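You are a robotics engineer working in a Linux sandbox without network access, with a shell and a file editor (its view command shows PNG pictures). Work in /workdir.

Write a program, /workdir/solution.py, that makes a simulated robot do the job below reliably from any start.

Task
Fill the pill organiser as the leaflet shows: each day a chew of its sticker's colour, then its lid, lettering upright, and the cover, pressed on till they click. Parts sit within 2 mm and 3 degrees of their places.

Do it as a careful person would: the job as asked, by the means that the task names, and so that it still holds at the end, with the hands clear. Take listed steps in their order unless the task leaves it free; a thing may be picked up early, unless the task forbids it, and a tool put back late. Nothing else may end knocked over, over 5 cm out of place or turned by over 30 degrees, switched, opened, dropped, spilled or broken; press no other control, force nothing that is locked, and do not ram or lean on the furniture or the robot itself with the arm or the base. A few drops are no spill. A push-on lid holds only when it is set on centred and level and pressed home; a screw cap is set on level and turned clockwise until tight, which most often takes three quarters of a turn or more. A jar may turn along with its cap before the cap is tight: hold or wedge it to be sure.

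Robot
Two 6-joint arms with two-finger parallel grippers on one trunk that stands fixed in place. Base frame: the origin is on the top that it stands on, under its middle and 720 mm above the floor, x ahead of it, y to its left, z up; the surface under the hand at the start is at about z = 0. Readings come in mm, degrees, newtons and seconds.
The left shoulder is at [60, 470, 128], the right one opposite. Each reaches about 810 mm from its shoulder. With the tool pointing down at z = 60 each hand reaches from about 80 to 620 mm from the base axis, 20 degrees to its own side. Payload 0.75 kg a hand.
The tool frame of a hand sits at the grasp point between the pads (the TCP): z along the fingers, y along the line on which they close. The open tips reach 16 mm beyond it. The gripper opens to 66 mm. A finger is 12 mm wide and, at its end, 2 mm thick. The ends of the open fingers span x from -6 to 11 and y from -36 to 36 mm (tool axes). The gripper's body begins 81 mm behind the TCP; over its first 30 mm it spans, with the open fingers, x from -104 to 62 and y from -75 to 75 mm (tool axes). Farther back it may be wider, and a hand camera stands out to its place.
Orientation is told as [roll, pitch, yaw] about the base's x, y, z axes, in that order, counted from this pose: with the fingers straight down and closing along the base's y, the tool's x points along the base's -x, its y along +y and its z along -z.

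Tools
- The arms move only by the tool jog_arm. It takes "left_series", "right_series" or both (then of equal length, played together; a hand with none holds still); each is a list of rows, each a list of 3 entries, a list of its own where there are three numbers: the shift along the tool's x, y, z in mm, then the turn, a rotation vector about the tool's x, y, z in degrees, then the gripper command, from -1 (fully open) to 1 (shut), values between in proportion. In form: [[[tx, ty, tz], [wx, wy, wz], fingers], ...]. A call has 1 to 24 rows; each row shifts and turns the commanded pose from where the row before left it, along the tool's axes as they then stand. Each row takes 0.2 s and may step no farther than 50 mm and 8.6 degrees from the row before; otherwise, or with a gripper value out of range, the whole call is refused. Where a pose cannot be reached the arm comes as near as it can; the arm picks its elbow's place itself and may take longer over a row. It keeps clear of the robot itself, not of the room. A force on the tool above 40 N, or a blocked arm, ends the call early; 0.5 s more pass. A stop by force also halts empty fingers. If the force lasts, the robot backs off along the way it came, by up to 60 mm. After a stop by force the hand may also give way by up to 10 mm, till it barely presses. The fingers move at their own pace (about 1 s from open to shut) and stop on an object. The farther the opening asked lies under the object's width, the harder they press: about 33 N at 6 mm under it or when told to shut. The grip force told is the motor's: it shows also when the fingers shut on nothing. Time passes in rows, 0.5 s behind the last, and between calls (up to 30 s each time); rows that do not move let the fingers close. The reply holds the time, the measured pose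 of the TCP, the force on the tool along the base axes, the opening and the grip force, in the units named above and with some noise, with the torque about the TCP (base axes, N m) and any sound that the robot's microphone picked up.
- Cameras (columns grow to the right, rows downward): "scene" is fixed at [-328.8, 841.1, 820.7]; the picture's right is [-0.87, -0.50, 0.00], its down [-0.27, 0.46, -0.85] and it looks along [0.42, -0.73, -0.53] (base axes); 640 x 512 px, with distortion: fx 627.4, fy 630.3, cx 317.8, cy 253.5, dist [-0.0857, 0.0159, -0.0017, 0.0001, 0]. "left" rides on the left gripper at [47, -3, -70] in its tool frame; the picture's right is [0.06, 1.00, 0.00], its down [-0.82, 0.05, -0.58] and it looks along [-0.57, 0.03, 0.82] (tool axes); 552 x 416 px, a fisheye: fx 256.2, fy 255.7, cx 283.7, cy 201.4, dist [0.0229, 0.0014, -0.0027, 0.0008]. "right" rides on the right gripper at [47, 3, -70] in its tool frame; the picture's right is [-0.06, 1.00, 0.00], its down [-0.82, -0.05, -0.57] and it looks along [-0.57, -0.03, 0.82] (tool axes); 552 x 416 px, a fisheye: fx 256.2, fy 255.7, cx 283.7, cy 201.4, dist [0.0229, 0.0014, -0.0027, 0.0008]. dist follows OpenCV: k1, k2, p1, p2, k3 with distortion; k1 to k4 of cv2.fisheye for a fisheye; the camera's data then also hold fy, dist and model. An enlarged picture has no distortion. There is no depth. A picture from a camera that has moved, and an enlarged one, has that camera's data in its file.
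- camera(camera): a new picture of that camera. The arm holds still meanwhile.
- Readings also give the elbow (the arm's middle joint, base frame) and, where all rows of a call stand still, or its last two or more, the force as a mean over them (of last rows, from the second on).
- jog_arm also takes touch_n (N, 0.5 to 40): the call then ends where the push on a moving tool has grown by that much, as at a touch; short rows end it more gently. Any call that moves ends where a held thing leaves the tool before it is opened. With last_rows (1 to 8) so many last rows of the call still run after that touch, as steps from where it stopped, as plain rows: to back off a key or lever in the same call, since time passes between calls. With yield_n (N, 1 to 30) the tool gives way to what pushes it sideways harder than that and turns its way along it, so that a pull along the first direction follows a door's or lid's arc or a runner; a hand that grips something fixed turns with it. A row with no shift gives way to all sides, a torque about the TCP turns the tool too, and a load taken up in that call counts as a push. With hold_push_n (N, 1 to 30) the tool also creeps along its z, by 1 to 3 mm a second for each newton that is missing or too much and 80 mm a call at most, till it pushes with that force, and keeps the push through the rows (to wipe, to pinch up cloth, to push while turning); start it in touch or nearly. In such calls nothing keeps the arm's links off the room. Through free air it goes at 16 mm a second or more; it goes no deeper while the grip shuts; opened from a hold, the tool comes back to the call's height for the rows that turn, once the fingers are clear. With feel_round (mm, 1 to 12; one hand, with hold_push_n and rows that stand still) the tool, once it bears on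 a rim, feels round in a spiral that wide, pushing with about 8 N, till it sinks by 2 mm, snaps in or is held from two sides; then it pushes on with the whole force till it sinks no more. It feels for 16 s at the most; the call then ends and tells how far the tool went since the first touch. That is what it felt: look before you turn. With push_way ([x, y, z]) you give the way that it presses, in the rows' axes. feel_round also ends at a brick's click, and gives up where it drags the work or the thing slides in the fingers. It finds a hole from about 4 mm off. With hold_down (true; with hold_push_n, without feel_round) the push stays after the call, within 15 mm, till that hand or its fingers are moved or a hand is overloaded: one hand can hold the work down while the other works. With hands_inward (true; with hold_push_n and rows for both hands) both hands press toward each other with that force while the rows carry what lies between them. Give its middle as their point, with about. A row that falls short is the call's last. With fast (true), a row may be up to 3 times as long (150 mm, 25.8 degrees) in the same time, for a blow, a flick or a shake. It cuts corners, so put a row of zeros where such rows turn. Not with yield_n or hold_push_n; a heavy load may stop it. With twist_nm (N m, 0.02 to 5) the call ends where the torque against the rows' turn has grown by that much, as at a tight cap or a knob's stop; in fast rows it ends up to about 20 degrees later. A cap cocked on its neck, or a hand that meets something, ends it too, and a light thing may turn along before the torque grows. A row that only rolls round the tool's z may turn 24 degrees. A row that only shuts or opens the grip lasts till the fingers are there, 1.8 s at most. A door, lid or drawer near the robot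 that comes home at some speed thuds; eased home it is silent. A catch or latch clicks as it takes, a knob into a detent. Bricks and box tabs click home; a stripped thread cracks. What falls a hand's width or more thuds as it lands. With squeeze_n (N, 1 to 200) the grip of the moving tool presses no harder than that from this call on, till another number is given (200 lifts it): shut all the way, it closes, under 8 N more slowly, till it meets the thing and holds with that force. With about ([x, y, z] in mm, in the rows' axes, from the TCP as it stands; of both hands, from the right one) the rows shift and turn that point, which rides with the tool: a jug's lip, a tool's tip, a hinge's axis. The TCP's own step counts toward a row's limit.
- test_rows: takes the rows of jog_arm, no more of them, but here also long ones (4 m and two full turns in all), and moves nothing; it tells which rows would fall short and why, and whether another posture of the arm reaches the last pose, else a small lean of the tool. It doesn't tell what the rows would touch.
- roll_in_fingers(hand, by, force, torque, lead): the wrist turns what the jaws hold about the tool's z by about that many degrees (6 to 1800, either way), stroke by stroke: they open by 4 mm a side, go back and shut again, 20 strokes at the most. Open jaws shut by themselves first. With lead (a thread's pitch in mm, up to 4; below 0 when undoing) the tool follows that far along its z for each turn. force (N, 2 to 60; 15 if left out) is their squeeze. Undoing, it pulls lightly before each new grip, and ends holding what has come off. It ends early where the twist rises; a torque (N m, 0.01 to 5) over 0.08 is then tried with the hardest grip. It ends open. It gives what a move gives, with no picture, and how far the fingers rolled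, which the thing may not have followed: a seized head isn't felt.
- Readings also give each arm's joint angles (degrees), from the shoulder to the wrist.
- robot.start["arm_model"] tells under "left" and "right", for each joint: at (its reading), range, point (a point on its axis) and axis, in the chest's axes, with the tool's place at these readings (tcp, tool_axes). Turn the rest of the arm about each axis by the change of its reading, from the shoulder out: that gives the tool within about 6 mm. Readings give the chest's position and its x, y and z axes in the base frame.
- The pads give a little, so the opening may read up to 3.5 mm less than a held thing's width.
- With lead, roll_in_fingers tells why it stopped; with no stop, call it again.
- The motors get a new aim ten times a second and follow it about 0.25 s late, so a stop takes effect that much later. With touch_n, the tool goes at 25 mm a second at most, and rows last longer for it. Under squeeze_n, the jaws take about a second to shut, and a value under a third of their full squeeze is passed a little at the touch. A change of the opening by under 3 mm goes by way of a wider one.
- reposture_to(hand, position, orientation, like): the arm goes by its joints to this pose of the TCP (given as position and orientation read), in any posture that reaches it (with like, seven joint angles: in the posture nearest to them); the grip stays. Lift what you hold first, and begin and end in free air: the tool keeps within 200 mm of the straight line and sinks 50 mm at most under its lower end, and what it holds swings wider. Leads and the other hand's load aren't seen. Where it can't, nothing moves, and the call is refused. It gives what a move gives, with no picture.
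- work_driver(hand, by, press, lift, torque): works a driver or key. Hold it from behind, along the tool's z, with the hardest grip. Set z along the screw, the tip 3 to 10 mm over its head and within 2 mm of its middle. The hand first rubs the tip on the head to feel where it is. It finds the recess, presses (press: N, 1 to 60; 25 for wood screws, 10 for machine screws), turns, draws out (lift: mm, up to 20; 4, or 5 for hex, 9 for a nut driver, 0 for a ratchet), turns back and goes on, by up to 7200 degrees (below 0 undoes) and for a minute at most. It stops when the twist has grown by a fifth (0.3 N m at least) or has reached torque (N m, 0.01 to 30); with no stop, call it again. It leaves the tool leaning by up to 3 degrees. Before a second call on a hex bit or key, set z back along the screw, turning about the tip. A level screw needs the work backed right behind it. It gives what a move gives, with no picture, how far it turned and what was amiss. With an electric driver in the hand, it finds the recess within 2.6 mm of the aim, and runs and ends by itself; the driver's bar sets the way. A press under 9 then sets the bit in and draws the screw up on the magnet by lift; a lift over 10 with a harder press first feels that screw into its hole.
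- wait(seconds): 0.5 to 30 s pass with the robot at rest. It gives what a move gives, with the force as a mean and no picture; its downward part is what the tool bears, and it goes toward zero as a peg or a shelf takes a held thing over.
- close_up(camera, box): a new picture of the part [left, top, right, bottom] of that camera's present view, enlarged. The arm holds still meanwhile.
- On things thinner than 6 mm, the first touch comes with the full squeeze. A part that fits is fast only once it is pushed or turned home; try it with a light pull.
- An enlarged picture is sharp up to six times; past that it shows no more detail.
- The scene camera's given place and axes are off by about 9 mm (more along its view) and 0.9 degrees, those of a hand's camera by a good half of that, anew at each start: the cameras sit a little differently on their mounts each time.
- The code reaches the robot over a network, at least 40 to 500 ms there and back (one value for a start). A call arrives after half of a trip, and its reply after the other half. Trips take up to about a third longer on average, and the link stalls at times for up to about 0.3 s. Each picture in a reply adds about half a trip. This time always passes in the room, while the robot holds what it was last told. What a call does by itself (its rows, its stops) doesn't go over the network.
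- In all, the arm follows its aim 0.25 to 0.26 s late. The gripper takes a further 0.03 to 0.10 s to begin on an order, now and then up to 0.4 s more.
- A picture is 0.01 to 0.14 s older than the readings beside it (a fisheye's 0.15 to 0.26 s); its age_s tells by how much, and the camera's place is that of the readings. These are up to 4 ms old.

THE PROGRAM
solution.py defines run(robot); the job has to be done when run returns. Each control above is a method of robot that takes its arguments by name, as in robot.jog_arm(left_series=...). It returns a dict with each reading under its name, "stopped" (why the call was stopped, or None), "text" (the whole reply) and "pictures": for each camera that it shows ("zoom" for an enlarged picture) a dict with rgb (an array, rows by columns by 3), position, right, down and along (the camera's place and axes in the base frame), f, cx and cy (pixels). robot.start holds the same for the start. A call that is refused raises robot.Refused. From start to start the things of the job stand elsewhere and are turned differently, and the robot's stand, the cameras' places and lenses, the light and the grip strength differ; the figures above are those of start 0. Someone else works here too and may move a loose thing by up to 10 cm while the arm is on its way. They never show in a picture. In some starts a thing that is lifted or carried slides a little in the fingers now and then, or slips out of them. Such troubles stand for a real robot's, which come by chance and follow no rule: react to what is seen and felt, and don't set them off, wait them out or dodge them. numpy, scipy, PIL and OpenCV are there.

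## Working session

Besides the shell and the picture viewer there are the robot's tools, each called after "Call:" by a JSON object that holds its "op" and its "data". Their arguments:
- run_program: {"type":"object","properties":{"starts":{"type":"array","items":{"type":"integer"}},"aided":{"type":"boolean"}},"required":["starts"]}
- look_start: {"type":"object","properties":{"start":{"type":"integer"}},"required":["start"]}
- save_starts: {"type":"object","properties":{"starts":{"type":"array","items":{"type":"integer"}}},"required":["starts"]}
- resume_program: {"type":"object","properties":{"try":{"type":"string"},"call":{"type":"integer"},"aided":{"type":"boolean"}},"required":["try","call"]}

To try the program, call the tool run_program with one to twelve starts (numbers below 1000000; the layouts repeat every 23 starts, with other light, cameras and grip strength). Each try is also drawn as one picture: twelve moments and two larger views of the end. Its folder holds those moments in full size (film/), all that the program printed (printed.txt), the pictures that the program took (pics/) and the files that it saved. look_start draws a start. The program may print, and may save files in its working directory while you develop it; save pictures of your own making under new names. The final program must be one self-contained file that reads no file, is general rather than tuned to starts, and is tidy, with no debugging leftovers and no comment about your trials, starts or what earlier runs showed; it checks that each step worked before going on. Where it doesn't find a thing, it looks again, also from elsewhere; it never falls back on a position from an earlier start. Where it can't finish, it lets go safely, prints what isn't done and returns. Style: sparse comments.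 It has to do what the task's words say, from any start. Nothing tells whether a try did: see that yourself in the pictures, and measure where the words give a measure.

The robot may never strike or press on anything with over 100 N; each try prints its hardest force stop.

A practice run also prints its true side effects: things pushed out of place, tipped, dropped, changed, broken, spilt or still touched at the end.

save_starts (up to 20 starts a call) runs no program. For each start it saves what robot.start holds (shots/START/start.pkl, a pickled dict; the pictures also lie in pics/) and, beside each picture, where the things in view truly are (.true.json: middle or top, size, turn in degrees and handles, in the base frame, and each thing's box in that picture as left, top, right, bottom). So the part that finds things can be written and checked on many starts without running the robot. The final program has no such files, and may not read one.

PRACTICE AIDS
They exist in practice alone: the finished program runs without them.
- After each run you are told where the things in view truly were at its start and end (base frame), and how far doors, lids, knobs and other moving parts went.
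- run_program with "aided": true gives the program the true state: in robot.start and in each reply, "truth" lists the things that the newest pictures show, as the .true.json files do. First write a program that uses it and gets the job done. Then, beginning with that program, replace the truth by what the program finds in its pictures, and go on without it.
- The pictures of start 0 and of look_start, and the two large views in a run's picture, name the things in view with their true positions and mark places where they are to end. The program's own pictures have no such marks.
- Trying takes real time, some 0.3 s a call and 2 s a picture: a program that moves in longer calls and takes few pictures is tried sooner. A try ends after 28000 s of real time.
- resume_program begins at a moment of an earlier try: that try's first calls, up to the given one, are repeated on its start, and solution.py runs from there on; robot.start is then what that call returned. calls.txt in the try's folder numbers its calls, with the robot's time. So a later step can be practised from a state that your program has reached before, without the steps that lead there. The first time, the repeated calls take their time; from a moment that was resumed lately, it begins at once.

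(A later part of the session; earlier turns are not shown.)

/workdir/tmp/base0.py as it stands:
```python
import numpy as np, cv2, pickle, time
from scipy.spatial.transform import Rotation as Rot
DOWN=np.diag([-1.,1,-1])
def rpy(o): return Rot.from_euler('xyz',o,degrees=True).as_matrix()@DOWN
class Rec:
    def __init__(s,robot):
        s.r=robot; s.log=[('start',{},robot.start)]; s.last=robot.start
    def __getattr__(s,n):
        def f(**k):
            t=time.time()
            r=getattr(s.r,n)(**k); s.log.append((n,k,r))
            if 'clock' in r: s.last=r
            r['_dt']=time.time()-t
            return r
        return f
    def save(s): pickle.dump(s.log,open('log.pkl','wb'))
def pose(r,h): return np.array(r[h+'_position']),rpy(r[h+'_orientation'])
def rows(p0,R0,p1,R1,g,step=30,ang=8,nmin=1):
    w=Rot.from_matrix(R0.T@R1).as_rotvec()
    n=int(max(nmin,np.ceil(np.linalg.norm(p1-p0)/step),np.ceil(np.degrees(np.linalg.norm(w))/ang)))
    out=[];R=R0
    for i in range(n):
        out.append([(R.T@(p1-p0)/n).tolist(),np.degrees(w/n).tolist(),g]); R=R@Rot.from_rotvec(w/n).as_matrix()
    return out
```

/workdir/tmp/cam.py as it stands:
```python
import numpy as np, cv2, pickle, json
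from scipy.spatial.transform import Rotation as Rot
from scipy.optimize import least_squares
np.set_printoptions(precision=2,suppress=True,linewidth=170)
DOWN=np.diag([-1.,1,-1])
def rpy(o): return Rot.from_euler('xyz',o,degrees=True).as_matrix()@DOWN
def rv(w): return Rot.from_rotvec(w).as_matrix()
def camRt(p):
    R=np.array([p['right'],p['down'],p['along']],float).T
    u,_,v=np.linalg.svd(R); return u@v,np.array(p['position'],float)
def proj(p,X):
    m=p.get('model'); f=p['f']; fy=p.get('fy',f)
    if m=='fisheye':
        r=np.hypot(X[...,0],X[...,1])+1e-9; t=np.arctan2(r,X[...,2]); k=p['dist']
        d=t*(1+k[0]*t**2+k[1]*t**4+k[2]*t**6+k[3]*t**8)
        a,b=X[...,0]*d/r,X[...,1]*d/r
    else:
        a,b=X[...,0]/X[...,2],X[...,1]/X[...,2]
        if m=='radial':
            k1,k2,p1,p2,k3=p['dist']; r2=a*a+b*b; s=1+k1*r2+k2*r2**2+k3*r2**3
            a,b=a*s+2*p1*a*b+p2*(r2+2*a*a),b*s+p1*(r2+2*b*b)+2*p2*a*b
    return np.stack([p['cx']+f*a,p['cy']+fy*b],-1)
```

```bash
cd /workdir; cat > tmp/geo2.py <<'E'
import sys; sys.path.insert(0,'tmp')
from cam import *
from scipy.ndimage import map_coordinates
log=pickle.load(open('runs/006_start1/log.pkl','rb'))
Z=[r['pictures']['zoom'] for n,k,r in log if n=='close_up']
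w0=pickle.load(open('tmp/geo1.pkl','rb')).reshape(-1,6)
idx={0:0,1:0,6:1,7:2,9:3,10:4,11:5}
P0=dict(tx=47,ty=139,tz=15,sz=16,hz=23,rx=24,ry=128,cx=20,cy=16.3,dx=-29.6,dy=11.5,dr=4.5,dz=16.5,fz=9,sx=40,sy=132,hx=28,hy=132,ix=41,iy=133)
names=list(P0)
def model(v):
    g=dict(zip(names,v)); globals().update(g)
    E=[]
    def seg(a,b,n,tag):
        a,b=np.array(a,float),np.array(b,float)
        for s in (np.arange(n)+.5)/n*.9+.05: E.append((a+(b-a)*s,(b-a)/np.linalg.norm(b-a),tag))
    def rect(x0,x1,y0,y1,z,nx,ny,tag,skip=()):
        c=[(x0,y0,z),(x1,y0,z),(x1,y1,z),(x0,y1,z)]
        for i in range(4):
            if i not in skip: seg(c[i],c[(i+1)%4],nx if i%2==0 else ny,tag)
    for i in range(7):
        y=(3-i)*36
        rect(12-cx,12+cx,y-cy,y+cy,35,10,8,0)
        rect(12-cx,12+cx,y-cy,y+cy,fz,6,6,1)
        for a in np.arange(16)*np.pi/8: E.append((np.array([dx+dr*np.cos(a),y-dy+dr*np.sin(a),dz]),np.array([-np.sin(a),np.cos(a),0]),2))
    rect(12-rx,12+rx,-ry,ry,35,12,60,0); rect(12-rx,12+rx,-ry,ry,hz,12,60,1)
    rect(12-hx,12+hx,-hy,hy,hz,12,60,3); rect(-sx,-16,-sy,sy,sz,6,60,4,(1,))
    rect(-tx,tx,-ty,ty,tz,16,60,5); rect(-ix,ix,-iy,iy,tz,16,60,6); rect(-tx,tx,-ty,ty,0,16,60,7)
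    B=[((-tx,-ty,0),(-ix,ty,tz)),((ix,-ty,0),(tx,ty,tz)),((-tx,-ty,0),(tx,-iy,tz)),((-tx,iy,0),(tx,ty,tz)),((-sx,-sy,5),(-16,sy,sz)),
       ((12-hx,-hy,5),(12-cx,hy,hz)),((12+cx,-hy,5),(12+hx,hy,hz)),((12-hx,108+cy,5),(12+hx,hy,hz)),((12-hx,-hy,5),(12+hx,-108-cy,hz)),
       ((12-rx,-ry,5),(12-cx,ry,35)),((12+cx,-ry,5),(12+rx,ry,35))]+[((12-rx,max(-ry,y-18+cy),5),(12+rx,min(ry,y+18-cy),35)) for y in range(-126,127,36)]+[((12-rx,126,5),(12+rx,ry,35)),((12-rx,-ry,5),(12+rx,-126,35))]
    return np.array([e[0] for e in E]),np.array([e[1] for e in E]),np.array([e[2] for e in E]),np.array(B,float)
def vis(P,c,B):
    d=c-P; d/=np.linalg.norm(d,axis=1)[:,None]
    t0=(B[None,:,0]+.15-P[:,None])/d[:,None]; t1=(B[None,:,1]-.15-P[:,None])/d[:,None]
    a=np.minimum(t0,t1).max(2); b=np.maximum(t0,t1).min(2)
    return ~((b>a)&(b>0)).any(1)
O=np.array([318,-90,0.]);n=len(names)
keys=list(idx); x=np.r_[list(P0.values()),w0.ravel()]
def cam(x,k):
    R,t=camRt(Z[k]); w=x[n+6*idx[k]:][:6]; return rv(w[:3])@R,t+w[3:]-O
for K in (6,4,3,3):
    P,T,tag,B=model(x[:n]); M={}
    for k in keys:
        R,t=cam(x,k); im=Z[k]['rgb'].astype(np.float32); g=cv2.GaussianBlur(im[...,1],(0,0),1)
        u=proj(Z[k],(P-t)@R); d=proj(Z[k],(P+T*.1-t)@R)-u; d/=np.linalg.norm(d,axis=1)[:,None]; nn=d[:,::-1]*[1,-1]
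        ok=vis(P,t,B)&(u>8).all(1)&(u<np.array(g.shape[::-1])-8).all(1)&(((P-t)@R)[:,2]>0)
        s=np.arange(-K-1,K+1.1,.5)
        pr=np.mean([map_coordinates(g,(u[:,None]+s[None,:,None]*nn[:,None]+a*d[:,None])[...,::-1].transpose(2,0,1),order=1,mode='nearest') for a in(-2,0,2)],0)
        gr=np.abs(pr[:,2:]-pr[:,:-2]); j=gr.argmax(1); ok&=(j>0)&(j<gr.shape[1]-1)&(gr.max(1)>2); j=j.clip(1,gr.shape[1]-2); i=np.arange(len(j))
        a,b,c=gr[i,j-1],gr[i,j],gr[i,j+1]; off=s[1:-1][j]+.25*(a-c)/(a-2*b+c-1e-9)
        M[k]=(ok,(u+off[:,None]*nn)[ok],nn[ok])
    def res(x):
        P=model(x[:n])[0]; o=[]
        for k in keys:
            R,t=cam(x,k); ok,m,nn=M[k]; o.append(((proj(Z[k],(P[ok]-t)@R)-m)*nn).sum(1))
        return np.concatenate(o+[(x[:n]-list(P0.values()))*.3])
    r=least_squares(res,x,loss='cauchy',f_scale=.5,x_scale='jac',max_nfev=12); x=r.x
    print(dict(zip(names,x[:n].round(2).tolist())),np.median(np.abs(r.fun)))
out=[]
for k in keys:
    R,t=cam(x,k); im=Z[k]['rgb'][...,::-1].copy(); P,T,tag,B=model(x[:n]); ok=vis(P,t,B)&(((P-t)@R)[:,2]>0)
    for u in proj(Z[k],(P[ok]-t)@R): cv2.circle(im,tuple((u*16).astype(int).tolist()),12,(0,0,255),-1,cv2.LINE_AA,4)
    out.append(cv2.resize(im,(552,552)))
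cv2.imwrite('tmp/a.png',np.vstack([np.hstack([out[0],out[2]]),np.hstack([out[3],out[5]])]))
pickle.dump(x,open('tmp/geo2.pkl','wb')); print(x[n:].reshape(-1,6)*[57.3,57.3,57.3,1,1,1])
E
time python3 tmp/geo2.py
```

```text
{'tx': 47.02, 'ty': 139.04, 'tz': 14.97, 'sz': 15.91, 'hz': 22.94, 'rx': 24.01, 'ry': 128.01, 'cx': 20.03, 'cy': 16.25, 'dx': -29.59, 'dy': 11.49, 'dr': 4.56, 'dz': 16.54, 'fz': 9.02, 'sx': 40.03, 'sy': 132.14, 'hx': 28.03, 'hy': 132.06, 'ix': 40.06, 'iy': 132.94} 0.766942567602909
{'tx': 47.12, 'ty': 139.07, 'tz': 15.35, 'sz': 16.04, 'hz': 23.21, 'rx': 24.1, 'ry': 127.88, 'cx': 19.98, 'cy': 15.93, 'dx': -29.63, 'dy': 11.47, 'dr': 4.72, 'dz': 16.99, 'fz': 9.99, 'sx': 40.14, 'sy': 132.17, 'hx': 28.18, 'hy': 132.1, 'ix': 39.92, 'iy': 132.27} 0.36235724076581627
{'tx': 47.19, 'ty': 139.0, 'tz': 14.95, 'sz': 16.03, 'hz': 23.2, 'rx': 24.12, 'ry': 127.86, 'cx': 19.99, 'cy': 15.93, 'dx': -29.61, 'dy': 11.5, 'dr': 4.72, 'dz': 16.97, 'fz': 10.02, 'sx': 40.13, 'sy': 132.06, 'hx': 28.18, 'hy': 132.06, 'ix': 40.98, 'iy': 132.03} 0.27176584776198165
{'tx': 47.19, 'ty': 138.99, 'tz': 14.96, 'sz': 16.02, 'hz': 23.2, 'rx': 24.11, 'ry': 127.85, 'cx': 19.97, 'cy': 15.93, 'dx': -29.61, 'dy': 11.5, 'dr': 4.72, 'dz': 16.97, 'fz': 10.15, 'sx': 40.12, 'sy': 132.06, 'hx': 28.18, 'hy': 132.05, 'ix': 40.4, 'iy': 132.04} 0.27739059245416114
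[[-0.37 -0.35  0.06 -1.24 -8.72  2.29]
 [ 0.46  2.43 -3.52 -1.29 -2.25 -6.56]
 [-0.02  2.72 -3.73  5.06 -4.19 -5.48]
 [-0.21  2.99 -2.9   5.64 -4.92 -4.36]
 [-2.14  1.63 -1.43  1.03 -3.36 -2.04]
 [-1.45  1.73 -1.19  4.33  2.6   0.45]]
real	0m16.641s
user	0m18.706s
sys	0m0.213s
```

View /workdir/tmp/a.png

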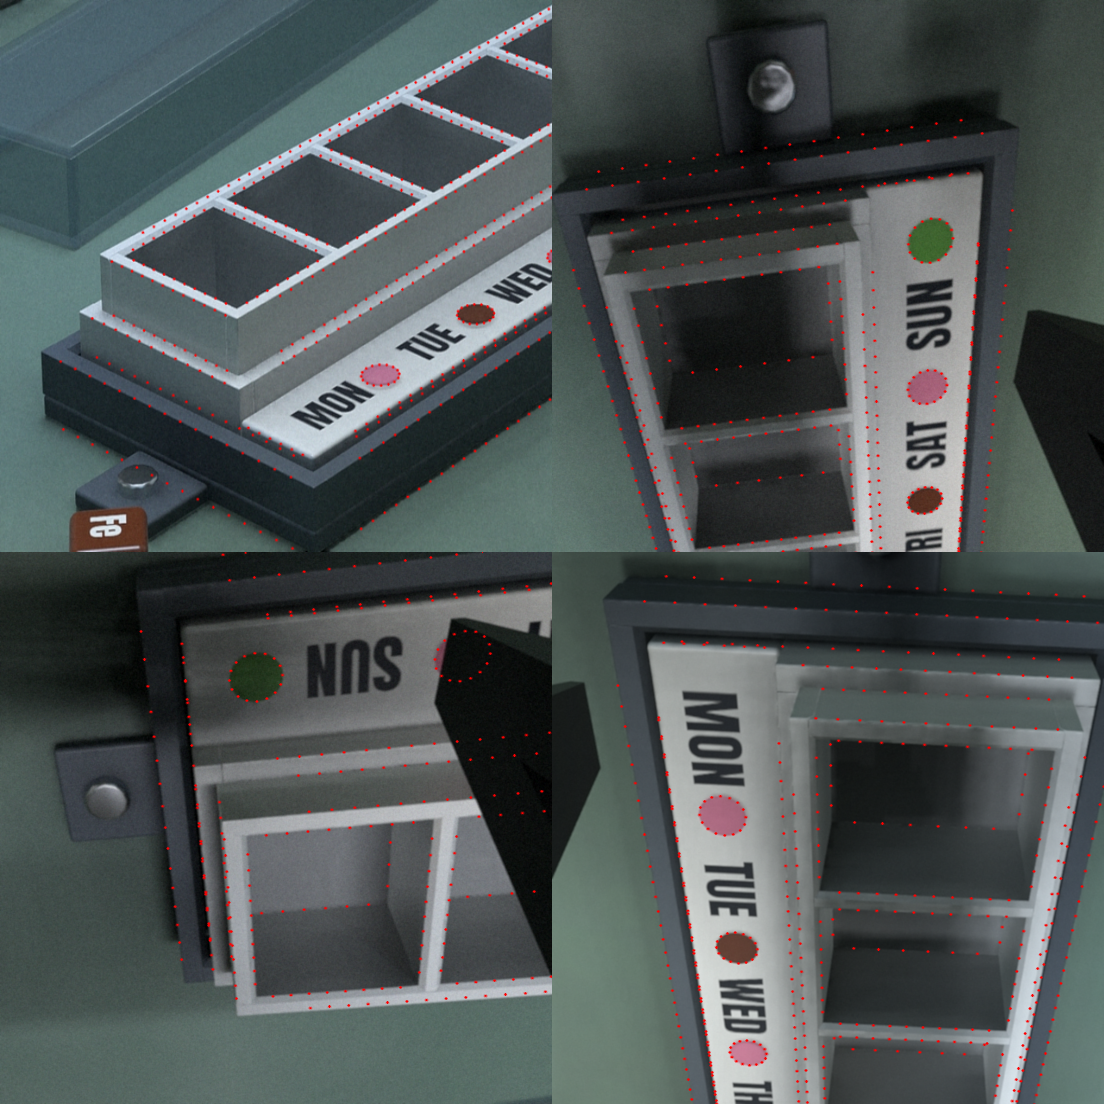

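```bash
cd /workdir; cat > tmp/kin.py <<'E'
class Kin:
    def __init__(s,m,chest):
        k=[0,1,3,4,5,6]
        s.q0=np.radians(m['at'])[k]; s.lim=np.radians(m['range'])[k]
        s.pt=np.array(m['point'])[k]+chest; a=np.array(m['axis'])[k]; s.ax=a/np.linalg.norm(a,axis=1)[:,None]
        s.p0=np.array(m['tcp'])+chest; u,_,v=np.linalg.svd(np.array(m['tool_axes']).T); s.R0=u@v
    def fk(s,q,full=False):
        R=np.eye(3); t=np.zeros(3); A=[];P=[]
        for i in range(6):
            A.append(R@s.ax[i]); P.append(R@s.pt[i]+t)
            r=rv(s.ax[i]*(q[i]-s.q0[i])); t=t+R@(s.pt[i]-r@s.pt[i]); R=R@r
        p=R@s.p0+t; R=R@s.R0
        if not full: return p,R
        A=np.array(A);P=np.array(P)
        return p,R,np.vstack([np.cross(A,p-P).T,A.T]),P
    def ik(s,p,R,q):
        q=np.array(q,float)
        for _ in range(40):
            p1,R1,J,_=s.fk(q,True); e=np.r_[p-p1,Rot.from_matrix(R@R1.T).as_rotvec()]
            d=np.linalg.solve(J,e); q+=d*min(1,.3/max(np.abs(d).max(),1e-9))
            if np.abs(d).max()<1e-6: break
        return q
E
cat tmp/base0.py > solution.py; sed -n '/^def rv/,$p' tmp/cam.py >> solution.py; cat tmp/kin.py >> solution.py; cat >> solution.py <<'E'
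def run(robot):
    R=Rec(robot); h='right'
    K=Kin(robot.start['arm_model'][h],np.array([0,0,128.]))
    cmd=list(pose(robot.start,h))
    def go(p,Rm,g=-1,**k):
        rr=rows(cmd[0],cmd[1],np.array(p,float),Rm,g,**k)
        for i in range(0,len(rr),24):
            r=R.jog_arm(**{h+'_series':rr[i:i+24]})
        cmd[:]=np.array(p,float),Rm; r['cmd']=tuple(cmd)
        return r
    R.jog_arm(left_series=rows(*pose(robot.start,'left'),np.array([300,400,250.]),rpy([0,0,0]),-1))
    r=go([330,-130,110],rpy([0,0,90]))
    q=K.ik(*cmd,np.radians(r['right_joint angles'])[[0,1,3,4,5,6]])
    amp=np.radians([1,1.5,2,3,3,3]); ph=np.array([0,.13,.45,.3,.7,.85])
    tri=lambda x:4*np.abs((x-.25)%1-.5)-1
    for i in range(40):
        go(*K.fk(q+amp*tri(i/28+ph))); R.camera(camera=h)
    rng=np.random.default_rng(0)
    for i in range(44):
        yaw=[90,90,45,0,0,-45,-90,-90,-45,0,45][i%11]+rng.uniform(-10,10)
        tl=rng.uniform(-12,12,2)*(i%3==0)
        go([rng.uniform(270,370),rng.uniform(-190,-40),rng.uniform(90,190)],Rot.from_euler('xy',tl,degrees=True).as_matrix()@rpy([0,0,yaw])); R.camera(camera=h)
    R.save()
E
```

```text
(no output)
```

Call:
{"op": "run_program", "data": {"starts": [3]}}

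```text
start 3: the program ran to its end; ended at 194 s after 170 calls; force stops 0; side effects: none; picture: runs/007_start3/film.png
truly, at the start (base frame, mm): calcium chew middle [474.0, 76.0, 7.0], turned -106.0 degrees; iron chew middle [278.0, 166.0, 7.0], turned 156.0 degrees; calcium chew middle [282.0, 105.0, 7.0], turned 42.0 degrees; zinc chew middle [195.0, 193.0, 7.0], turned 18.0 degrees; iron chew middle [118.0, 1.0, 7.0], turned 18.0 degrees; calcium chew middle [504.0, 22.0, 7.0], turned -105.0 degrees; zinc chew middle [208.0, -129.0, 7.0], turned 134.0 degrees; monday lid middle [287.0, -445.0, 8.0], turned 38.0 degrees; tuesday lid middle [278.0, -355.0, 8.0], turned 165.0 degrees; wednesday lid middle [153.0, -63.0, 8.0], turned 161.0 degrees; thursday lid middle [376.0, -288.0, 8.0], turned 21.0 degrees; friday lid middle [382.0, -420.0, 8.0], turned -81.0 degrees; saturday lid middle [518.0, -270.0, 8.0], turned -88.0 degrees; sunday lid middle [195.0, -190.0, 8.0], turned -145.0 degrees; organiser cover middle [433.0, -96.0, 13.0], turned -95.0 degrees; pill organiser middle [318.0, -90.0, 20.0], turned -90.0 degrees
truly, at the end (base frame, mm): calcium chew middle [474.0, 76.0, 7.0], turned -106.0 degrees; iron chew middle [278.0, 166.0, 7.0], turned 156.0 degrees; calcium chew middle [282.0, 105.0, 7.0], turned 42.0 degrees; zinc chew middle [195.0, 193.0, 7.0], turned 18.0 degrees; iron chew middle [118.0, 1.0, 7.0], turned 18.0 degrees; calcium chew middle [504.0, 22.0, 7.0], turned -105.0 degrees; zinc chew middle [208.0, -129.0, 7.0], turned 134.0 degrees; monday lid middle [287.0, -445.0, 8.0], turned 38.0 degrees; tuesday lid middle [278.0, -355.0, 8.0], turned 165.0 degrees; wednesday lid middle [153.0, -63.0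, 8.0], turned 161.0 degrees; thursday lid middle [376.0, -288.0, 8.0], turned 21.0 degrees; friday lid middle [382.0, -420.0, 8.0], turned -81.0 degrees; saturday lid middle [518.0, -270.0, 8.0], turned -88.0 degrees; sunday lid middle [195.0, -190.0, 8.0], turned -145.0 degrees; organiser cover middle [433.0, -96.0, 13.0], turned -95.0 degrees; pill organiser middle [318.0, -90.0, 20.0], turned -90.0 degrees
```

```bash
cd /workdir; cat > tmp/fric.py <<'E'
import sys; sys.path.insert(0,'tmp')
from cam import *
exec(open('tmp/kin.py').read())
log=pickle.load(open('runs/007_start3/log.pkl','rb')); h='right'
K=Kin(log[0][2]['arm_model'][h],np.array([0,0,128.]))
J6=[0,1,3,4,5,6]; i=0
for n,k,r in log:
    if 'cmd' not in r: continue
    qr=np.radians(r[h+'_joint angles'])[J6]; p,R=np.array(r[h+'_position']),rpy(r[h+'_orientation'])
    q=K.ik(p,R,qr); qc=K.ik(*r['cmd'],qr); J=K.fk(q,True)[2]
    tau=J[:3].T@np.array(r[h+'_contact_force'])/1000+J[3:].T@np.array(r[h+'_torque'])
    if i==0: q00=qc
    if i<34: print(i,np.degrees(qc-q00),np.degrees(qc-q),tau)
    elif i>40 and i<62: print(i,np.degrees(qc-qp).round(0),np.degrees(qc-q),tau, np.abs(np.degrees(q-qr)).max().round(2))
    qp=qc;i+=1
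E
python3 tmp/fric.py
```

```text
0 [0. 0. 0. 0. 0. 0.] [ 0.15  0.55 -0.08  0.2  -0.07 -0.61] [ 0.25 -1.46 -1.24  0.2  -0.01  0.03]
1 [-0.    0.78  0.4   2.4  -2.4  -1.8 ] [ 0.12  0.32  0.29  0.59 -0.53 -0.51] [ 0.07 -0.8  -0.23 -0.04  0.42  0.01]
2 [ 0.14  0.99  0.11  1.97 -2.83 -1.37] [ 0.22  0.31  0.08  0.08 -0.08 -0.1 ] [ 0.02 -0.8  -0.28 -0.05  0.35 -0.04]
3 [ 0.29  1.21 -0.17  1.54 -2.74 -0.94] [ 0.3   0.25 -0.26 -0.23  0.04  0.24] [0.21 0.52 2.55 0.13 1.48 0.04]
4 [ 0.43  1.42 -0.46  1.11 -2.31 -0.51] [ 0.23  0.19 -0.16  0.06 -0.14  0.11] [0.16 0.4  2.8  0.18 1.67 0.03]
5 [ 0.57  1.36 -0.74  0.69 -1.89 -0.09] [ 0.23  0.04  0.06 -0.15 -0.21  0.33] [ 0.01  0.86  3.1   0.06  1.67 -0.01]
6 [ 0.71  1.15 -1.03  0.26 -1.46  0.34] [ 0.26 -0.18 -0.2  -0.19  0.23  0.02] [-0.18  0.36  0.42  0.    0.13  0.  ]
7 [ 0.86  0.93 -1.31 -0.17 -1.03  0.77] [ 0.28 -0.38 -0.4  -0.13  0.29  0.17] [-0.18  1.69  2.19  0.02  0.64  0.  ]
8 [ 1.    0.72 -1.6  -0.6  -0.6   1.2 ] [ 0.25 -0.57  0.   -0.05 -0.12  0.28] [-0.25  0.89  1.66  0.02  0.6   0.01]
9 [ 0.86  0.51 -1.89 -1.03 -0.17  1.63] [ 0.02 -0.78 -0.23  0.12  0.15 -0.04] [-0.27  1.85  1.19  0.   -0.22  0.01]
10 [ 0.71  0.29 -1.83 -1.46  0.26  2.06] [-0.15 -0.9  -0.11  0.    0.02 -0.01] [ 0.23  1.44  0.06  0.17 -0.85 -0.  ]
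11 [ 0.57  0.08 -1.54 -1.89  0.69  2.49] [-0.19 -1.14  0.27 -0.06 -0.1   0.23] [-0.2   0.94 -0.4   0.03 -0.92  0.01]
12 [ 0.43 -0.14 -1.26 -2.31  1.11  2.91] [-0.16 -1.15  0.47 -0.08 -0.01  0.24] [ 0.17  0.9  -1.83  0.15 -1.99 -0.  ]
13 [ 0.29 -0.35 -0.97 -2.74  1.54  2.66] [-0.09 -0.99  0.34 -0.03  0.16 -0.12] [ 0.18  0.29 -3.01  0.14 -2.55  0.07]
14 [ 0.14 -0.57 -0.69 -2.83  1.97  2.23] [-0.19 -1.13  0.37  0.05  0.04 -0.54] [ 0.54 -0.35 -3.57  0.25 -2.6   0.04]
15 [ 0.   -0.78 -0.4  -2.4   2.4   1.8 ] [-0.14 -1.31  0.49  0.5   0.13 -0.28] [ 0.27 -0.06 -3.36 -0.09 -2.65 -0.02]
16 [-0.14 -0.99 -0.11 -1.97  2.83  1.37] [-0.06 -1.07  0.23  0.44  0.3  -0.36] [-0.23  0.18 -3.07 -0.23 -2.54 -0.03]
17 [-0.29 -1.21  0.17 -1.54  2.74  0.94] [-0.09 -0.93  0.01  0.49  0.22 -0.5 ] [ 0.27  0.21 -2.87 -0.03 -2.02  0.03]
18 [-0.43 -1.42  0.46 -1.11  2.31  0.51] [-0.19 -1.05  0.26  0.44 -0.12 -0.26] [ 0.29  0.27 -2.96 -0.02 -2.07 -0.03]
19 [-0.57 -1.36  0.74 -0.69  1.89  0.09] [-0.06 -0.92  0.5   0.38 -0.43 -0.3 ] [-0.27  0.04 -2.32 -0.22 -1.54 -0.  ]
20 [-0.71 -1.15  1.03 -0.26  1.46 -0.34] [-0.15 -0.65  0.29  0.46 -0.31 -0.59] [-0.12 -0.21 -2.54 -0.19 -1.51 -0.02]
21 [-0.86 -0.93  1.31  0.17  1.03 -0.77] [-0.22 -0.36  0.09  0.49  0.01 -0.74] [ 0.04 -0.83 -2.72 -0.05 -1.39  0.03]
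22 [-1.   -0.72  1.6   0.6   0.6  -1.2 ] [-0.1  -0.15  0.26  0.44 -0.18 -0.27] [-0.16 -0.42 -1.67 -0.19 -0.78 -0.01]
23 [-0.86 -0.51  1.89  1.03  0.17 -1.63] [ 0.06  0.13 -0.01  0.24  0.15 -0.08] [ 0.17 -0.91 -1.8   0.   -0.69 -0.01]
24 [-0.71 -0.29  1.83  1.46 -0.26 -2.06] [ 0.1   0.29  0.02  0.25 -0.14 -0.08] [-0.03 -0.14  0.91 -0.11  0.95  0.01]
25 [-0.57 -0.08  1.54  1.89 -0.69 -2.49] [ 0.24  0.2  -0.06  0.08 -0.58  0.07] [ 0.12  0.75  2.89 -0.06  1.95  0.02]
26 [-0.43  0.14  1.26  2.31 -1.11 -2.91] [ 0.23  0.25 -0.14  0.1  -0.6  -0.07] [ 0.17  0.43  3.07 -0.08  2.19 -0.02]
27 [-0.29  0.35  0.97  2.74 -1.54 -2.66] [ 0.25  0.11  0.02  0.19 -0.6   0.08] [-0.13  0.33  2.41 -0.19  1.79  0.  ]
28 [-0.14  0.57  0.69  2.83 -1.97 -2.23] [ 0.23  0.1   0.04  0.25 -0.44 -0.03] [-0.04  0.47  3.07 -0.06  2.21  0.03]
29 [ 0.    0.78  0.4   2.4  -2.4  -1.8 ] [ 0.29  0.11  0.06 -0.15 -0.68  0.21] [0.07 0.75 2.93 0.04 1.95 0.02]
30 [ 0.14  0.99  0.11  1.97 -2.83 -1.37] [ 0.22  0.04  0.18  0.06 -0.85  0.21] [ 0.3   0.43  2.98  0.12  2.17 -0.01]
31 [ 0.29  1.21 -0.17  1.54 -2.74 -0.94] [ 0.21  0.28 -0.17  0.08 -0.11 -0.16] [-0.22  0.22  1.68  0.03  1.32  0.05]
32 [ 0.43  1.42 -0.46  1.11 -2.31 -0.51] [ 0.16  0.23 -0.23 -0.07  0.05 -0.11] [-0.18  0.89  3.24 -0.01  1.79  0.02]
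33 [ 0.57  1.36 -0.74  0.69 -1.89 -0.09] [ 0.32  0.03 -0.16 -0.3   0.04  0.27] [0.08 0.74 3.01 0.13 1.66 0.01]
41 [ 16.   2. -15. -10.  14.  11.] [-0.11  0.52 -0.67 -0.07  0.02 -0.16] [-0.62  0.4   2.61  0.15  1.75 -0.01] 0.04
42 [-15.  13.  -4.  12. -10. -15.] [ 0.22  0.37 -0.31  0.74 -0.64 -0.26] [-0.08  0.52  3.01 -0.09  2.45  0.01] 0.11
43 [ 8. -9.  5.  0.  4. 48.] [-0.11 -1.12  0.05  0.26  0.11  0.11] [ 0.   -0.2  -3.54  0.09 -2.93 -0.  ] 0.09
44 [  4.  -8.  11. -11.  -6.  62.] [-0.08 -1.15  0.3   0.33 -0.05 -0.13] [ 0.55  0.48 -2.85  0.09 -2.36  0.02] 0.04
45 [-13.  13. -21.  11.  11. -22.] [ 0.09  0.52 -0.65  0.43  0.24 -0.34] [-0.06  1.08  3.21 -0.07  2.11  0.01] 0.09
46 [  1.  -6.  17.   0. -10.  44.] [ 0.1  -1.36  0.7   0.14 -0.66  0.1 ] [-0.4  -0.03 -3.29 -0.1  -2.34 -0.  ] 0.1
47 [-2. -4.  7. 14. -3. 44.] [-0.1  -0.91  0.17  0.32 -0.02  0.24] [-0.13 -0.03 -2.26  0.03 -1.69 -0.05] 0.04
48 [ -3.  -2.  -4. -14.   6.  -3.] [ 0.1  -0.91 -0.54 -0.42  0.03  0.08] [-0.17  1.86  0.25 -0.03 -0.91  0.01] 0.05
49 [ 14.  10.  -5.   0.  -5. -21.] [ 0.02  0.54 -0.82  0.29 -0.07 -0.44] [ 0.17  0.11  2.63 -0.    2.14  0.02] 0.13
50 [-10.  -5.   8.  -6.   2. -58.] [-0.21 -1.38  0.75 -0.07 -0.28 -0.74] [ 0.17  0.17 -3.22  0.06 -2.53  0.04] 0.06
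51 [  0.  -8.  -1.   6.   3. -48.] [-0.22 -0.84 -0.53  0.47  0.3  -0.49] [-0.06  1.75  1.   -0.12 -0.39  0.01] 0.06
52 [  9.   2.  -8.  -0.   6. -32.] [-0.17  0.3  -0.31  0.37  0.17 -0.48] [ 0.07  0.26  1.97 -0.01  1.33 -0.01] 0.05
53 [ -6.  -3.   4.   7.  -9. -12.] [-0.05 -1.1   0.41  0.74 -0.27 -0.63] [-0.28  0.07 -3.2  -0.08 -2.34  0.  ] 0.05
54 [ 1.  5. -4. -7.  8. 37.] [-0.08  0.06  0.18  0.2  -0.24  0.12] [ 0.32  1.03  3.21  0.24  1.79 -0.01] 0.09
55 [-10.  -4.   6.   0.  -3.  46.] [-0.13 -1.14  0.57  0.12 -0.29 -0.24] [-0.01 -0.08 -3.44 -0.03 -2.33 -0.  ] 0.04
56 [ 12.   8. -15.  -3.  -9.   1.] [-0.19  0.19  0.08  0.37 -0.75 -0.2 ] [-0.07  0.64  2.68  0.14  2.09  0.04] 0.13
57 [-6.  0. 12.  3.  3. 55.] [-0.08  0.24  0.63  0.55 -0.27  0.02] [ 0.68 -0.69 -0.29  0.19 -0.02 -0.06] 0.07
58 [ 2. -7. -4. -0. 10. 34.] [ 0.07 -1.12 -0.28  0.26  0.4   0.2 ] [ 0.11  1.61  0.48 -0.04 -0.66 -0.01] 0.08
59 [  6.   3.  14.   6. -20.  19.] [ 0.21  0.4   0.46  0.4  -0.47  0.37] [ 0.26 -1.28 -1.04  0.   -0.01 -0.07] 0.06
60 [  3.   5.  -9.  -6.   7. -54.] [ 0.05  0.03  0.09  0.2  -0.17 -0.57] [0.12 0.32 2.59 0.17 1.63 0.02] 0.06
61 [-12.  -9.  11.  -0.  -1. -49.] [-0.08 -1.21  0.61  0.33 -0.16 -0.37] [-0.31 -0.31 -3.4  -0.13 -2.27  0.04] 0.09
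```

```bash
cd /workdir; cat > tmp/trk.py <<'E'
import numpy as np, cv2
from scipy.spatial.transform import Rotation as Rot
def rv(w): return Rot.from_rotvec(w).as_matrix()
def pose(R=None,p=(0,0,0)):
    T=np.eye(4); T[:3,3]=p
    if R is not None: T[:3,:3]=R
    return T
def inv(T): return pose(T[:3,:3].T,-T[:3,:3].T@T[:3,3])
def app(T,P): return np.asarray(P,float)@T[:3,:3].T+T[:3,3]
def twist(v): return pose(rv(v[3:]),v[:3])
def untwist(T): return np.r_[T[:3,3],Rot.from_matrix(T[:3,:3]).as_rotvec()]
def unit(v): return v/(np.linalg.norm(v,axis=-1,keepdims=True)+1e-12)
class Eye:
    def __init__(s,p):
        s.p=p; s.rgb=np.asarray(p['rgb'],np.float32); s.size=np.array(s.rgb.shape[1::-1])
        u,_,v=np.linalg.svd(np.array([p['right'],p['down'],p['along']],float).T); s.T=pose(u@v,p['position'])
        s.f=np.array([p['f'],p.get('fy',p['f'])]); s.c=np.array([p['cx'],p['cy']]); s.model=p.get('model'); s.k=p.get('dist')
        s.soft=cv2.GaussianBlur(s.rgb,(0,0),.7)
    def project(s,X):
        if s.model=='fisheye':
            r=np.hypot(X[...,0],X[...,1])+1e-9; t=np.arctan2(r,X[...,2]); k=s.k; t2=t*t
            a=X[...,:2]*(t*(1+t2*(k[0]+t2*(k[1]+t2*(k[2]+t2*k[3]))))/r)[...,None]
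        else:
            a=X[...,:2]/np.maximum(X[...,2:],1e-3)
        return a*s.f+s.c
    def inside(s,u,m=3):
        ok=(u>m).all(-1)&(u<s.size-1-m).all(-1)
        if s.model=='fisheye': ok&=np.linalg.norm((u-s.c)/s.f,axis=-1)<1.08
        return ok
def sample(im,u): 
    u=u.astype(np.float32); return cv2.remap(im,u[...,0],u[...,1],cv2.INTER_LINEAR,borderMode=cv2.BORDER_REPLICATE)
def hidden(P,c,B):
    d=unit(c-P)+1e-9; t0=(B[None,:,0]+.2-P[:,None])/d[:,None]; t1=(B[None,:,1]-.2-P[:,None])/d[:,None]
    a=np.minimum(t0,t1).max(2); b=np.maximum(t0,t1).min(2)
    return ((b>a)&(b>0)).any(1)
def rect(x0,x1,y0,y1,z,step=3,trim=1.5):
    out=[]
    for a,b,n in (((x0,y0),(x1,y0),(0,-1)),((x1,y0),(x1,y1),(1,0)),((x1,y1),(x0,y1),(0,1)),((x0,y1),(x0,y0),(-1,0))):
        a,b=np.array(a,float),np.array(b,float); L=np.linalg.norm(b-a); t=(b-a)/L
        for d in np.linspace(trim,L-trim,max(1,int(L/step))): out.append([*(a+t*d),z,*t,0,*n,0])
    return np.array(out)
def organiser():
    E=[]
    def add(e,pol,w,rule=0): E.append(np.c_[e,np.tile([pol,w,rule],(len(e),1))])
    a=np.arange(12)*np.pi/6; c,s,z=np.cos(a),np.sin(a),0*a
    for y in range(108,-109,-36):
        add(rect(-8,32,y-16,y+16,35),1,1)
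        add(np.c_[-29.6+4.72*c,y-11.5+4.72*s,z+17,-s,c,z,c,s,z],1,1)
    add(rect(-12,36,-128,128,35),-1,.6)
    e=rect(-40,-16,-132,132,16); add(e[e[:,6]<1],-1,.7)
    e=rect(-16,40,-132,132,23); add(e[e[:,6]>-1],-1,.7,1)
    add(rect(-47,47,-139,139,15),1,.6,1)
    B=[((-47,-139,0),(47,139,15)),((-16,-132,5),(40,132,23)),((-12,-128,5),(36,128,35))]
    return np.vstack(E),np.array(B,float)
ORG,ORGB=organiser()
def track(eye,E,B,T,prior,pivot,ranges=(10,5,3,2),coarse=True,dbg=None):
    c=inv(T)[:3,3]; ok=~hidden(E[:,:3],c,B)&((E[:,11]==0)|(((c-E[:,:3])*E[:,6:9]).sum(1)<0))
    E=E[ok]; T0=T; v=np.zeros(6); Pv=pose(None,pivot); g=eye.soft[...,1]; W0=np.diag(1/np.array(prior)**2)
    def geom(T,E):
        X=app(T,E[:,:3]); u=eye.project(X); t=unit(eye.project(X+.1*E[:,3:6]@T[:3,:3].T)-u); n=t[:,::-1]*[1,-1]
        n*=np.sign(((eye.project(X+.1*E[:,6:9]@T[:3,:3].T)-u)*n).sum(1)+1e-12)[:,None]
        return X,u,t,n
    def jac(X,u,n):
        G=np.stack([((eye.project(X+.01*a)-u)*n).sum(1)*100 for a in np.eye(3)],1)
        return np.c_[G,np.cross(X-pivot,G)]
    for it,K in enumerate(ranges):
        X,u,t,n=geom(T,E); ok=eye.inside(u)&(X[:,2]>10); e=E[ok]; X,u,t,n=X[ok],u[ok],t[ok],n[ok]
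        s=np.arange(-K-1,K+1.1,.5)
        pr=sum(sample(g,u[:,None]+s[None,:,None]*n[:,None]+a*t[:,None]) for a in(-1,0,1))/3
        gr=(pr[:,4:]-pr[:,:-4])*e[:,9:10]/(pr[:,4:]+pr[:,:-4]+20)*2; s=s[2:-2]
        sc=np.sqrt(np.clip(gr,0,.4))
        i=np.arange(len(e))
        if it==0 and coarse:
            d=np.stack(np.meshgrid(np.arange(-K,K+1.),np.arange(-K,K+1.)),-1).reshape(-1,2); d=d[np.hypot(*d.T)<=K]
            j=np.rint((d@n.T+K)*2).astype(int).clip(0,len(s)-1); tot=cv2.GaussianBlur(sc,(9,1),2)[i[None],j]@e[:,10]; mid=n@d[tot.argmax()]; sig=4
        else: mid=0*i; sig=K*.7
        pk=(gr[:,1:-1]>=gr[:,:-2])&(gr[:,1:-1]>gr[:,2:])&(gr[:,1:-1]>.03)
        val=pk*sc[:,1:-1]*np.exp(-.5*((s[None,1:-1]-mid[:,None])/sig)**2); j=val.argmax(1)+1; good=val.max(1)>.02
        a,b,c_=gr[i,j-1],gr[i,j],gr[i,j+1]; off=s[j]+.25*(a-c_)/np.minimum(a-2*b+c_,-1e-6); m=u+off[:,None]*n
        w0=good*e[:,10]*np.clip(b/.15,0,1); scale=max(.4,K*.2)
        for k in range(6):
            X=app(T,e[:,:3]); u=eye.project(X); r=((m-u)*n).sum(1)*good; J=jac(X,u,n)
            w=w0/(1+((r-(mid if k==0 else 0))/scale)**2)**2 if k else w0/(1+((r-mid)/(3*scale))**2)
            H=(J.T*w)@J; v=v+np.linalg.solve(H+W0,J.T@(w*r)-W0@v); T=Pv@twist(v)@inv(Pv)@T0
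    inl=good&(np.abs(r)<1)
    if dbg is not None: dbg.append((u,inl))
    return T,H,inl.sum(),inl.mean()
def draw(eye,u,inl,z=2):
    im=cv2.resize(eye.rgb[...,::-1].astype(np.uint8),None,fx=z,fy=z,interpolation=cv2.INTER_CUBIC)
    for a,b in zip(u,inl): cv2.circle(im,tuple((((a+.5)*z-.5)*16).astype(int).tolist()),14,(0,255,0) if b else (0,0,255),-1,cv2.LINE_AA,4)
    return im
E
cat > tmp/cal1.py <<'E'
import sys; sys.path.insert(0,'tmp')
from cam import rpy,pickle,least_squares
from trk import *
exec(open('tmp/kin.py').read())
log=pickle.load(open('runs/007_start3/log.pkl','rb')); h='right'
K=Kin(log[0][2]['arm_model'][h],np.array([0,0,128.])); J6=[0,1,3,4,5,6]
O=pose(None,[318,-90,0]); D=np.eye(4); out=[]; ims=[]
import time;t0=time.time()
for n,k,r in log:
    if 'cmd' in r: last=r
    if n!='camera': continue
    e=Eye(r['pictures'][h]); best=None
    for D0 in (D,np.eye(4)):
      for KK in (10,24):
        dbg=[]; T,H,ni,fr=track(e,ORG,ORGB,D0@inv(e.T)@O,[10,10,10,.06,.06,.06],np.array([0,0,0.]),ranges=(KK,8,6,4,3,2,2),dbg=dbg)
        if best is None or ni>best[2]: best=(T,H,ni,fr,dbg)
    T,H,ni,fr,dbg=best; C=O@inv(T); D=T@inv(inv(e.T)@O)
    out.append((last,e.T,C,H,ni,fr)); ims.append(draw(e,*dbg[0],z=1))
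    if len(out)%4==1: print(len(out)-1,ni,round(fr,2),C[:3,3]-e.T[:3,3],np.degrees(untwist(C@inv(e.T))[3:]))
print(time.time()-t0,[round(o[5],2).item() for o in out[40:]])
pickle.dump(out,open('tmp/cal1.pkl','wb'))
cv2.imwrite('tmp/a.png',np.vstack([np.hstack([ims[i] for i in (0,43,47)]),np.hstack([ims[i] for i in (50,56,61)])]))
E
python3 tmp/cal1.py
```

```text
0 582 0.66 [11.74 -2.64  6.35] [-1.21  0.14 -0.51]
4 604 0.68 [11.66 -1.8   6.87] [-1.49  0.05 -0.47]
8 590 0.66 [11.34 -1.91  7.07] [-1.45 -0.08 -0.54]
12 658 0.69 [10.61 -1.61  7.43] [-1.51 -0.26 -0.57]
16 658 0.64 [11.31 -2.82  7.26] [-1.23 -0.22 -0.62]
20 651 0.65 [11.01 -2.28  7.05] [-1.4  -0.21 -0.5 ]
24 603 0.64 [11.68 -2.68  6.62] [-1.23  0.   -0.48]
28 589 0.66 [11.64 -2.39  6.47] [-1.29  0.16 -0.48]
32 579 0.65 [11.61 -1.94  6.8 ] [-1.46 -0.03 -0.51]
36 596 0.67 [11.24 -1.68  6.93] [-1.44 -0.05 -0.55]
40 495 0.73 [14.99 -1.92 10.7 ] [-0.94  0.25 -0.81]
44 530 0.64 [-2.42 -8.32  7.46] [-1.36 -1.24 -0.98]
48 480 0.67 [-10.04  -2.86   4.06] [-1.33 -2.73 -0.55]
52 483 0.63 [ 7.73 -3.31  9.55] [-1.92 -0.98 -0.5 ]
56 392 0.62 [-6.86 -4.55  5.93] [-1.12 -1.04 -0.59]
60 469 0.52 [-4.21 -8.47  6.01] [-1.34 -1.97 -0.46]
64 516 0.66 [ 6.7  -8.02  6.68] [-1.4   0.02 -0.55]
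68 324 0.58 [-7.02  0.72  3.35] [-1.72 -0.46 -0.38]
72 578 0.55 [ 0.95 -9.17  4.27] [-1.1  -1.92 -0.58]
76 666 0.66 [ 1.18 -8.94  6.45] [-1.51 -0.68 -0.76]
80 573 0.66 [-8.34  1.9   7.08] [-1.22 -1.72 -0.85]
12.354715347290039 [0.73, 0.65, 0.62, 0.77, 0.64, 0.74, 0.68, 0.71, 0.67, 0.75, 0.55, 0.66, 0.63, 0.66, 0.65, 0.74, 0.62, 0.62, 0.5, 0.64, 0.52, 0.54, 0.64, 0.68, 0.66, 0.66, 0.59, 0.67, 0.58, 0.67, 0.48, 0.62, 0.55, 0.68, 0.64, 0.49, 0.66, 0.52, 0.66, 0.71, 0.66, 0.65, 0.72, 0.52]
```

View /workdir/tmp/a.png

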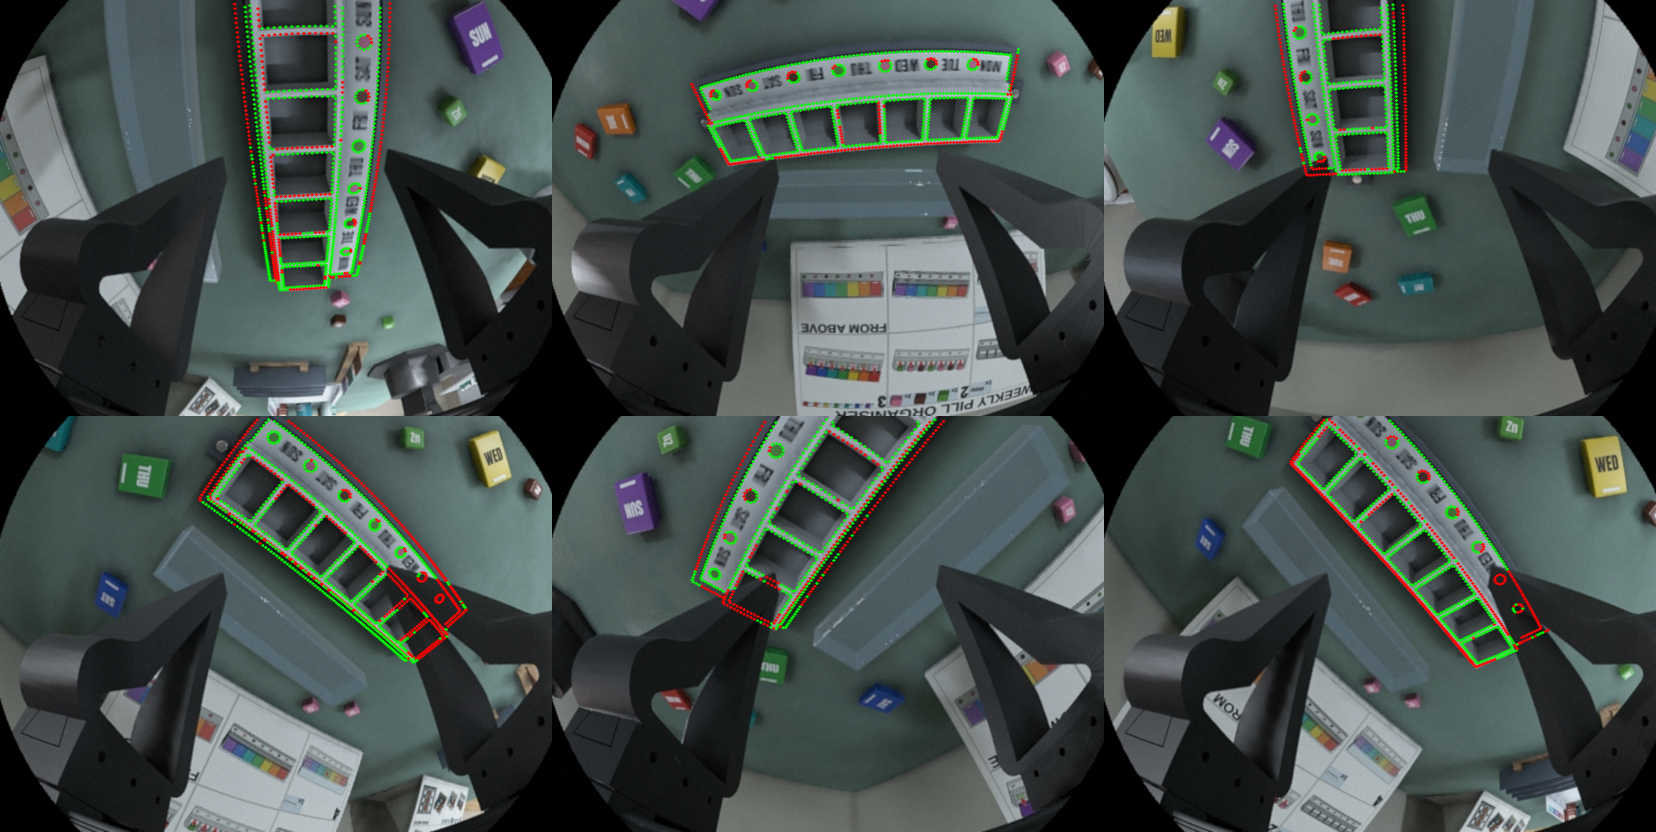

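```bash
cd /workdir; sed -i 's/dbg.append((u,inl))/dbg.append((u,inl)); dbg.append((e,m,n,w0,r))/' tmp/trk.py; cat > tmp/cal2.py <<'E'
import sys; sys.path.insert(0,'tmp')
from cam import rpy,pickle,least_squares
from trk import *
log=pickle.load(open('runs/007_start3/log.pkl','rb')); h='right'
out=pickle.load(open('tmp/cal1.pkl','rb')); O=pose(None,[318,-90,0])
pics=[r['pictures'][h] for n,k,r in log if n=='camera']; print({k:v for k,v in pics[0].items() if k!='rgb'})
idx=[0]+list(range(40,84,3)); eyes=[Eye(pics[i]) for i in idx]; Ts=[inv(out[i][2])@O for i in idx]
f0,c0,k0=eyes[0].f.copy(),eyes[0].c.copy(),np.array(eyes[0].k); x=np.zeros(6)
def setk(e,x): e.f=f0+x[:2]; e.c=c0+x[2:4]; e.k=k0+[x[4]*.01,x[5]*.01,0,0]
for rep in range(3):
    M=[]
    for j,e in enumerate(eyes):
        setk(e,x); dbg=[]; Ts[j],H,ni,fr=track(e,ORG,ORGB,Ts[j],[10,10,10,.06,.06,.06],np.zeros(3),ranges=(4,3,3),coarse=False,dbg=dbg); M.append(dbg[1])
    print(np.mean([np.mean(np.abs(m[4][m[3]>0])<1) for m in M]))
    def res(v):
        o=[]
        for j,(e,(E,m,n,w,r)) in enumerate(zip(eyes,M)):
            setk(e,v); g=w>0; o.append(((e.project(app(twist(v[6+6*j:][:6])@Ts[j],E[g,:3]))-m[g])*n[g]).sum(1))
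        return np.concatenate(o)
    r=least_squares(res,np.r_[x,np.zeros(6*len(eyes))],loss='cauchy',f_scale=.5,x_scale='jac',max_nfev=10); x=r.x[:6]
    Ts=[twist(r.x[6+6*j:][:6])@Ts[j] for j in range(len(eyes))]
    print(x,np.median(np.abs(r.fun)))
e=eyes[0]; setk(e,x); dbg=[]; track(e,ORG,ORGB,Ts[0],[10,10,10,.06,.06,.06],np.zeros(3),ranges=(3,3),coarse=False,dbg=dbg)
cv2.imwrite('tmp/a.png',draw(e,*dbg[0],z=4)[:1200,850:1700])
E=np.vstack([m[0] for m in M]); R=np.concatenate([m[4] for m in M]); W=np.concatenate([m[3] for m in M])
for z in (35,17,16,23,15):
  for pol in (1,-1):
    g=(E[:,2]==z)&(E[:,9]==pol)&(W>0)
    if g.any(): print(z,pol,g.sum(),np.percentile(R[g],[10,25,50,75,90]))
E
python3 tmp/cal2.py
```

```text
{'position': array([ 327.6, -172.5,  174.2]), 'right': array([-1.  ,  0.05,  0.01]), 'down': array([0.05, 0.79, 0.61]), 'along': array([ 0.02,  0.6 , -0.8 ]), 'f': 256.2, 'cx': 283.7, 'cy': 201.4, 'fy': 255.7, 'dist': array([ 0.02,  0.  , -0.  ,  0.  ]), 'model': 'fisheye', 'age_s': 0.224}
0.7609759173583949
[ 5.74  7.    0.03  1.77 -1.83  1.09] 0.4659337263387588
0.7594144898134925
[ 5.58  6.82 -0.06  1.44 -2.09  1.35] 0.46457022962767097
0.7620970017215198
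[ 5.59  6.86  0.08  1.81 -1.9   1.21] 0.46340811073221155
35 1 4363 [-1.15 -0.77 -0.41 -0.11  0.12]
35 -1 2448 [-0.01  0.3   0.91  1.51  1.78]
17 1 1020 [-1.26 -0.96 -0.54 -0.07  0.23]
16 -1 1145 [-0.12 -0.01  0.08  0.22  0.37]
23 -1 600 [-0.39 -0.1   0.07  0.34  0.78]
15 1 1180 [-0.94 -0.27  0.18  0.87  2.26]
```

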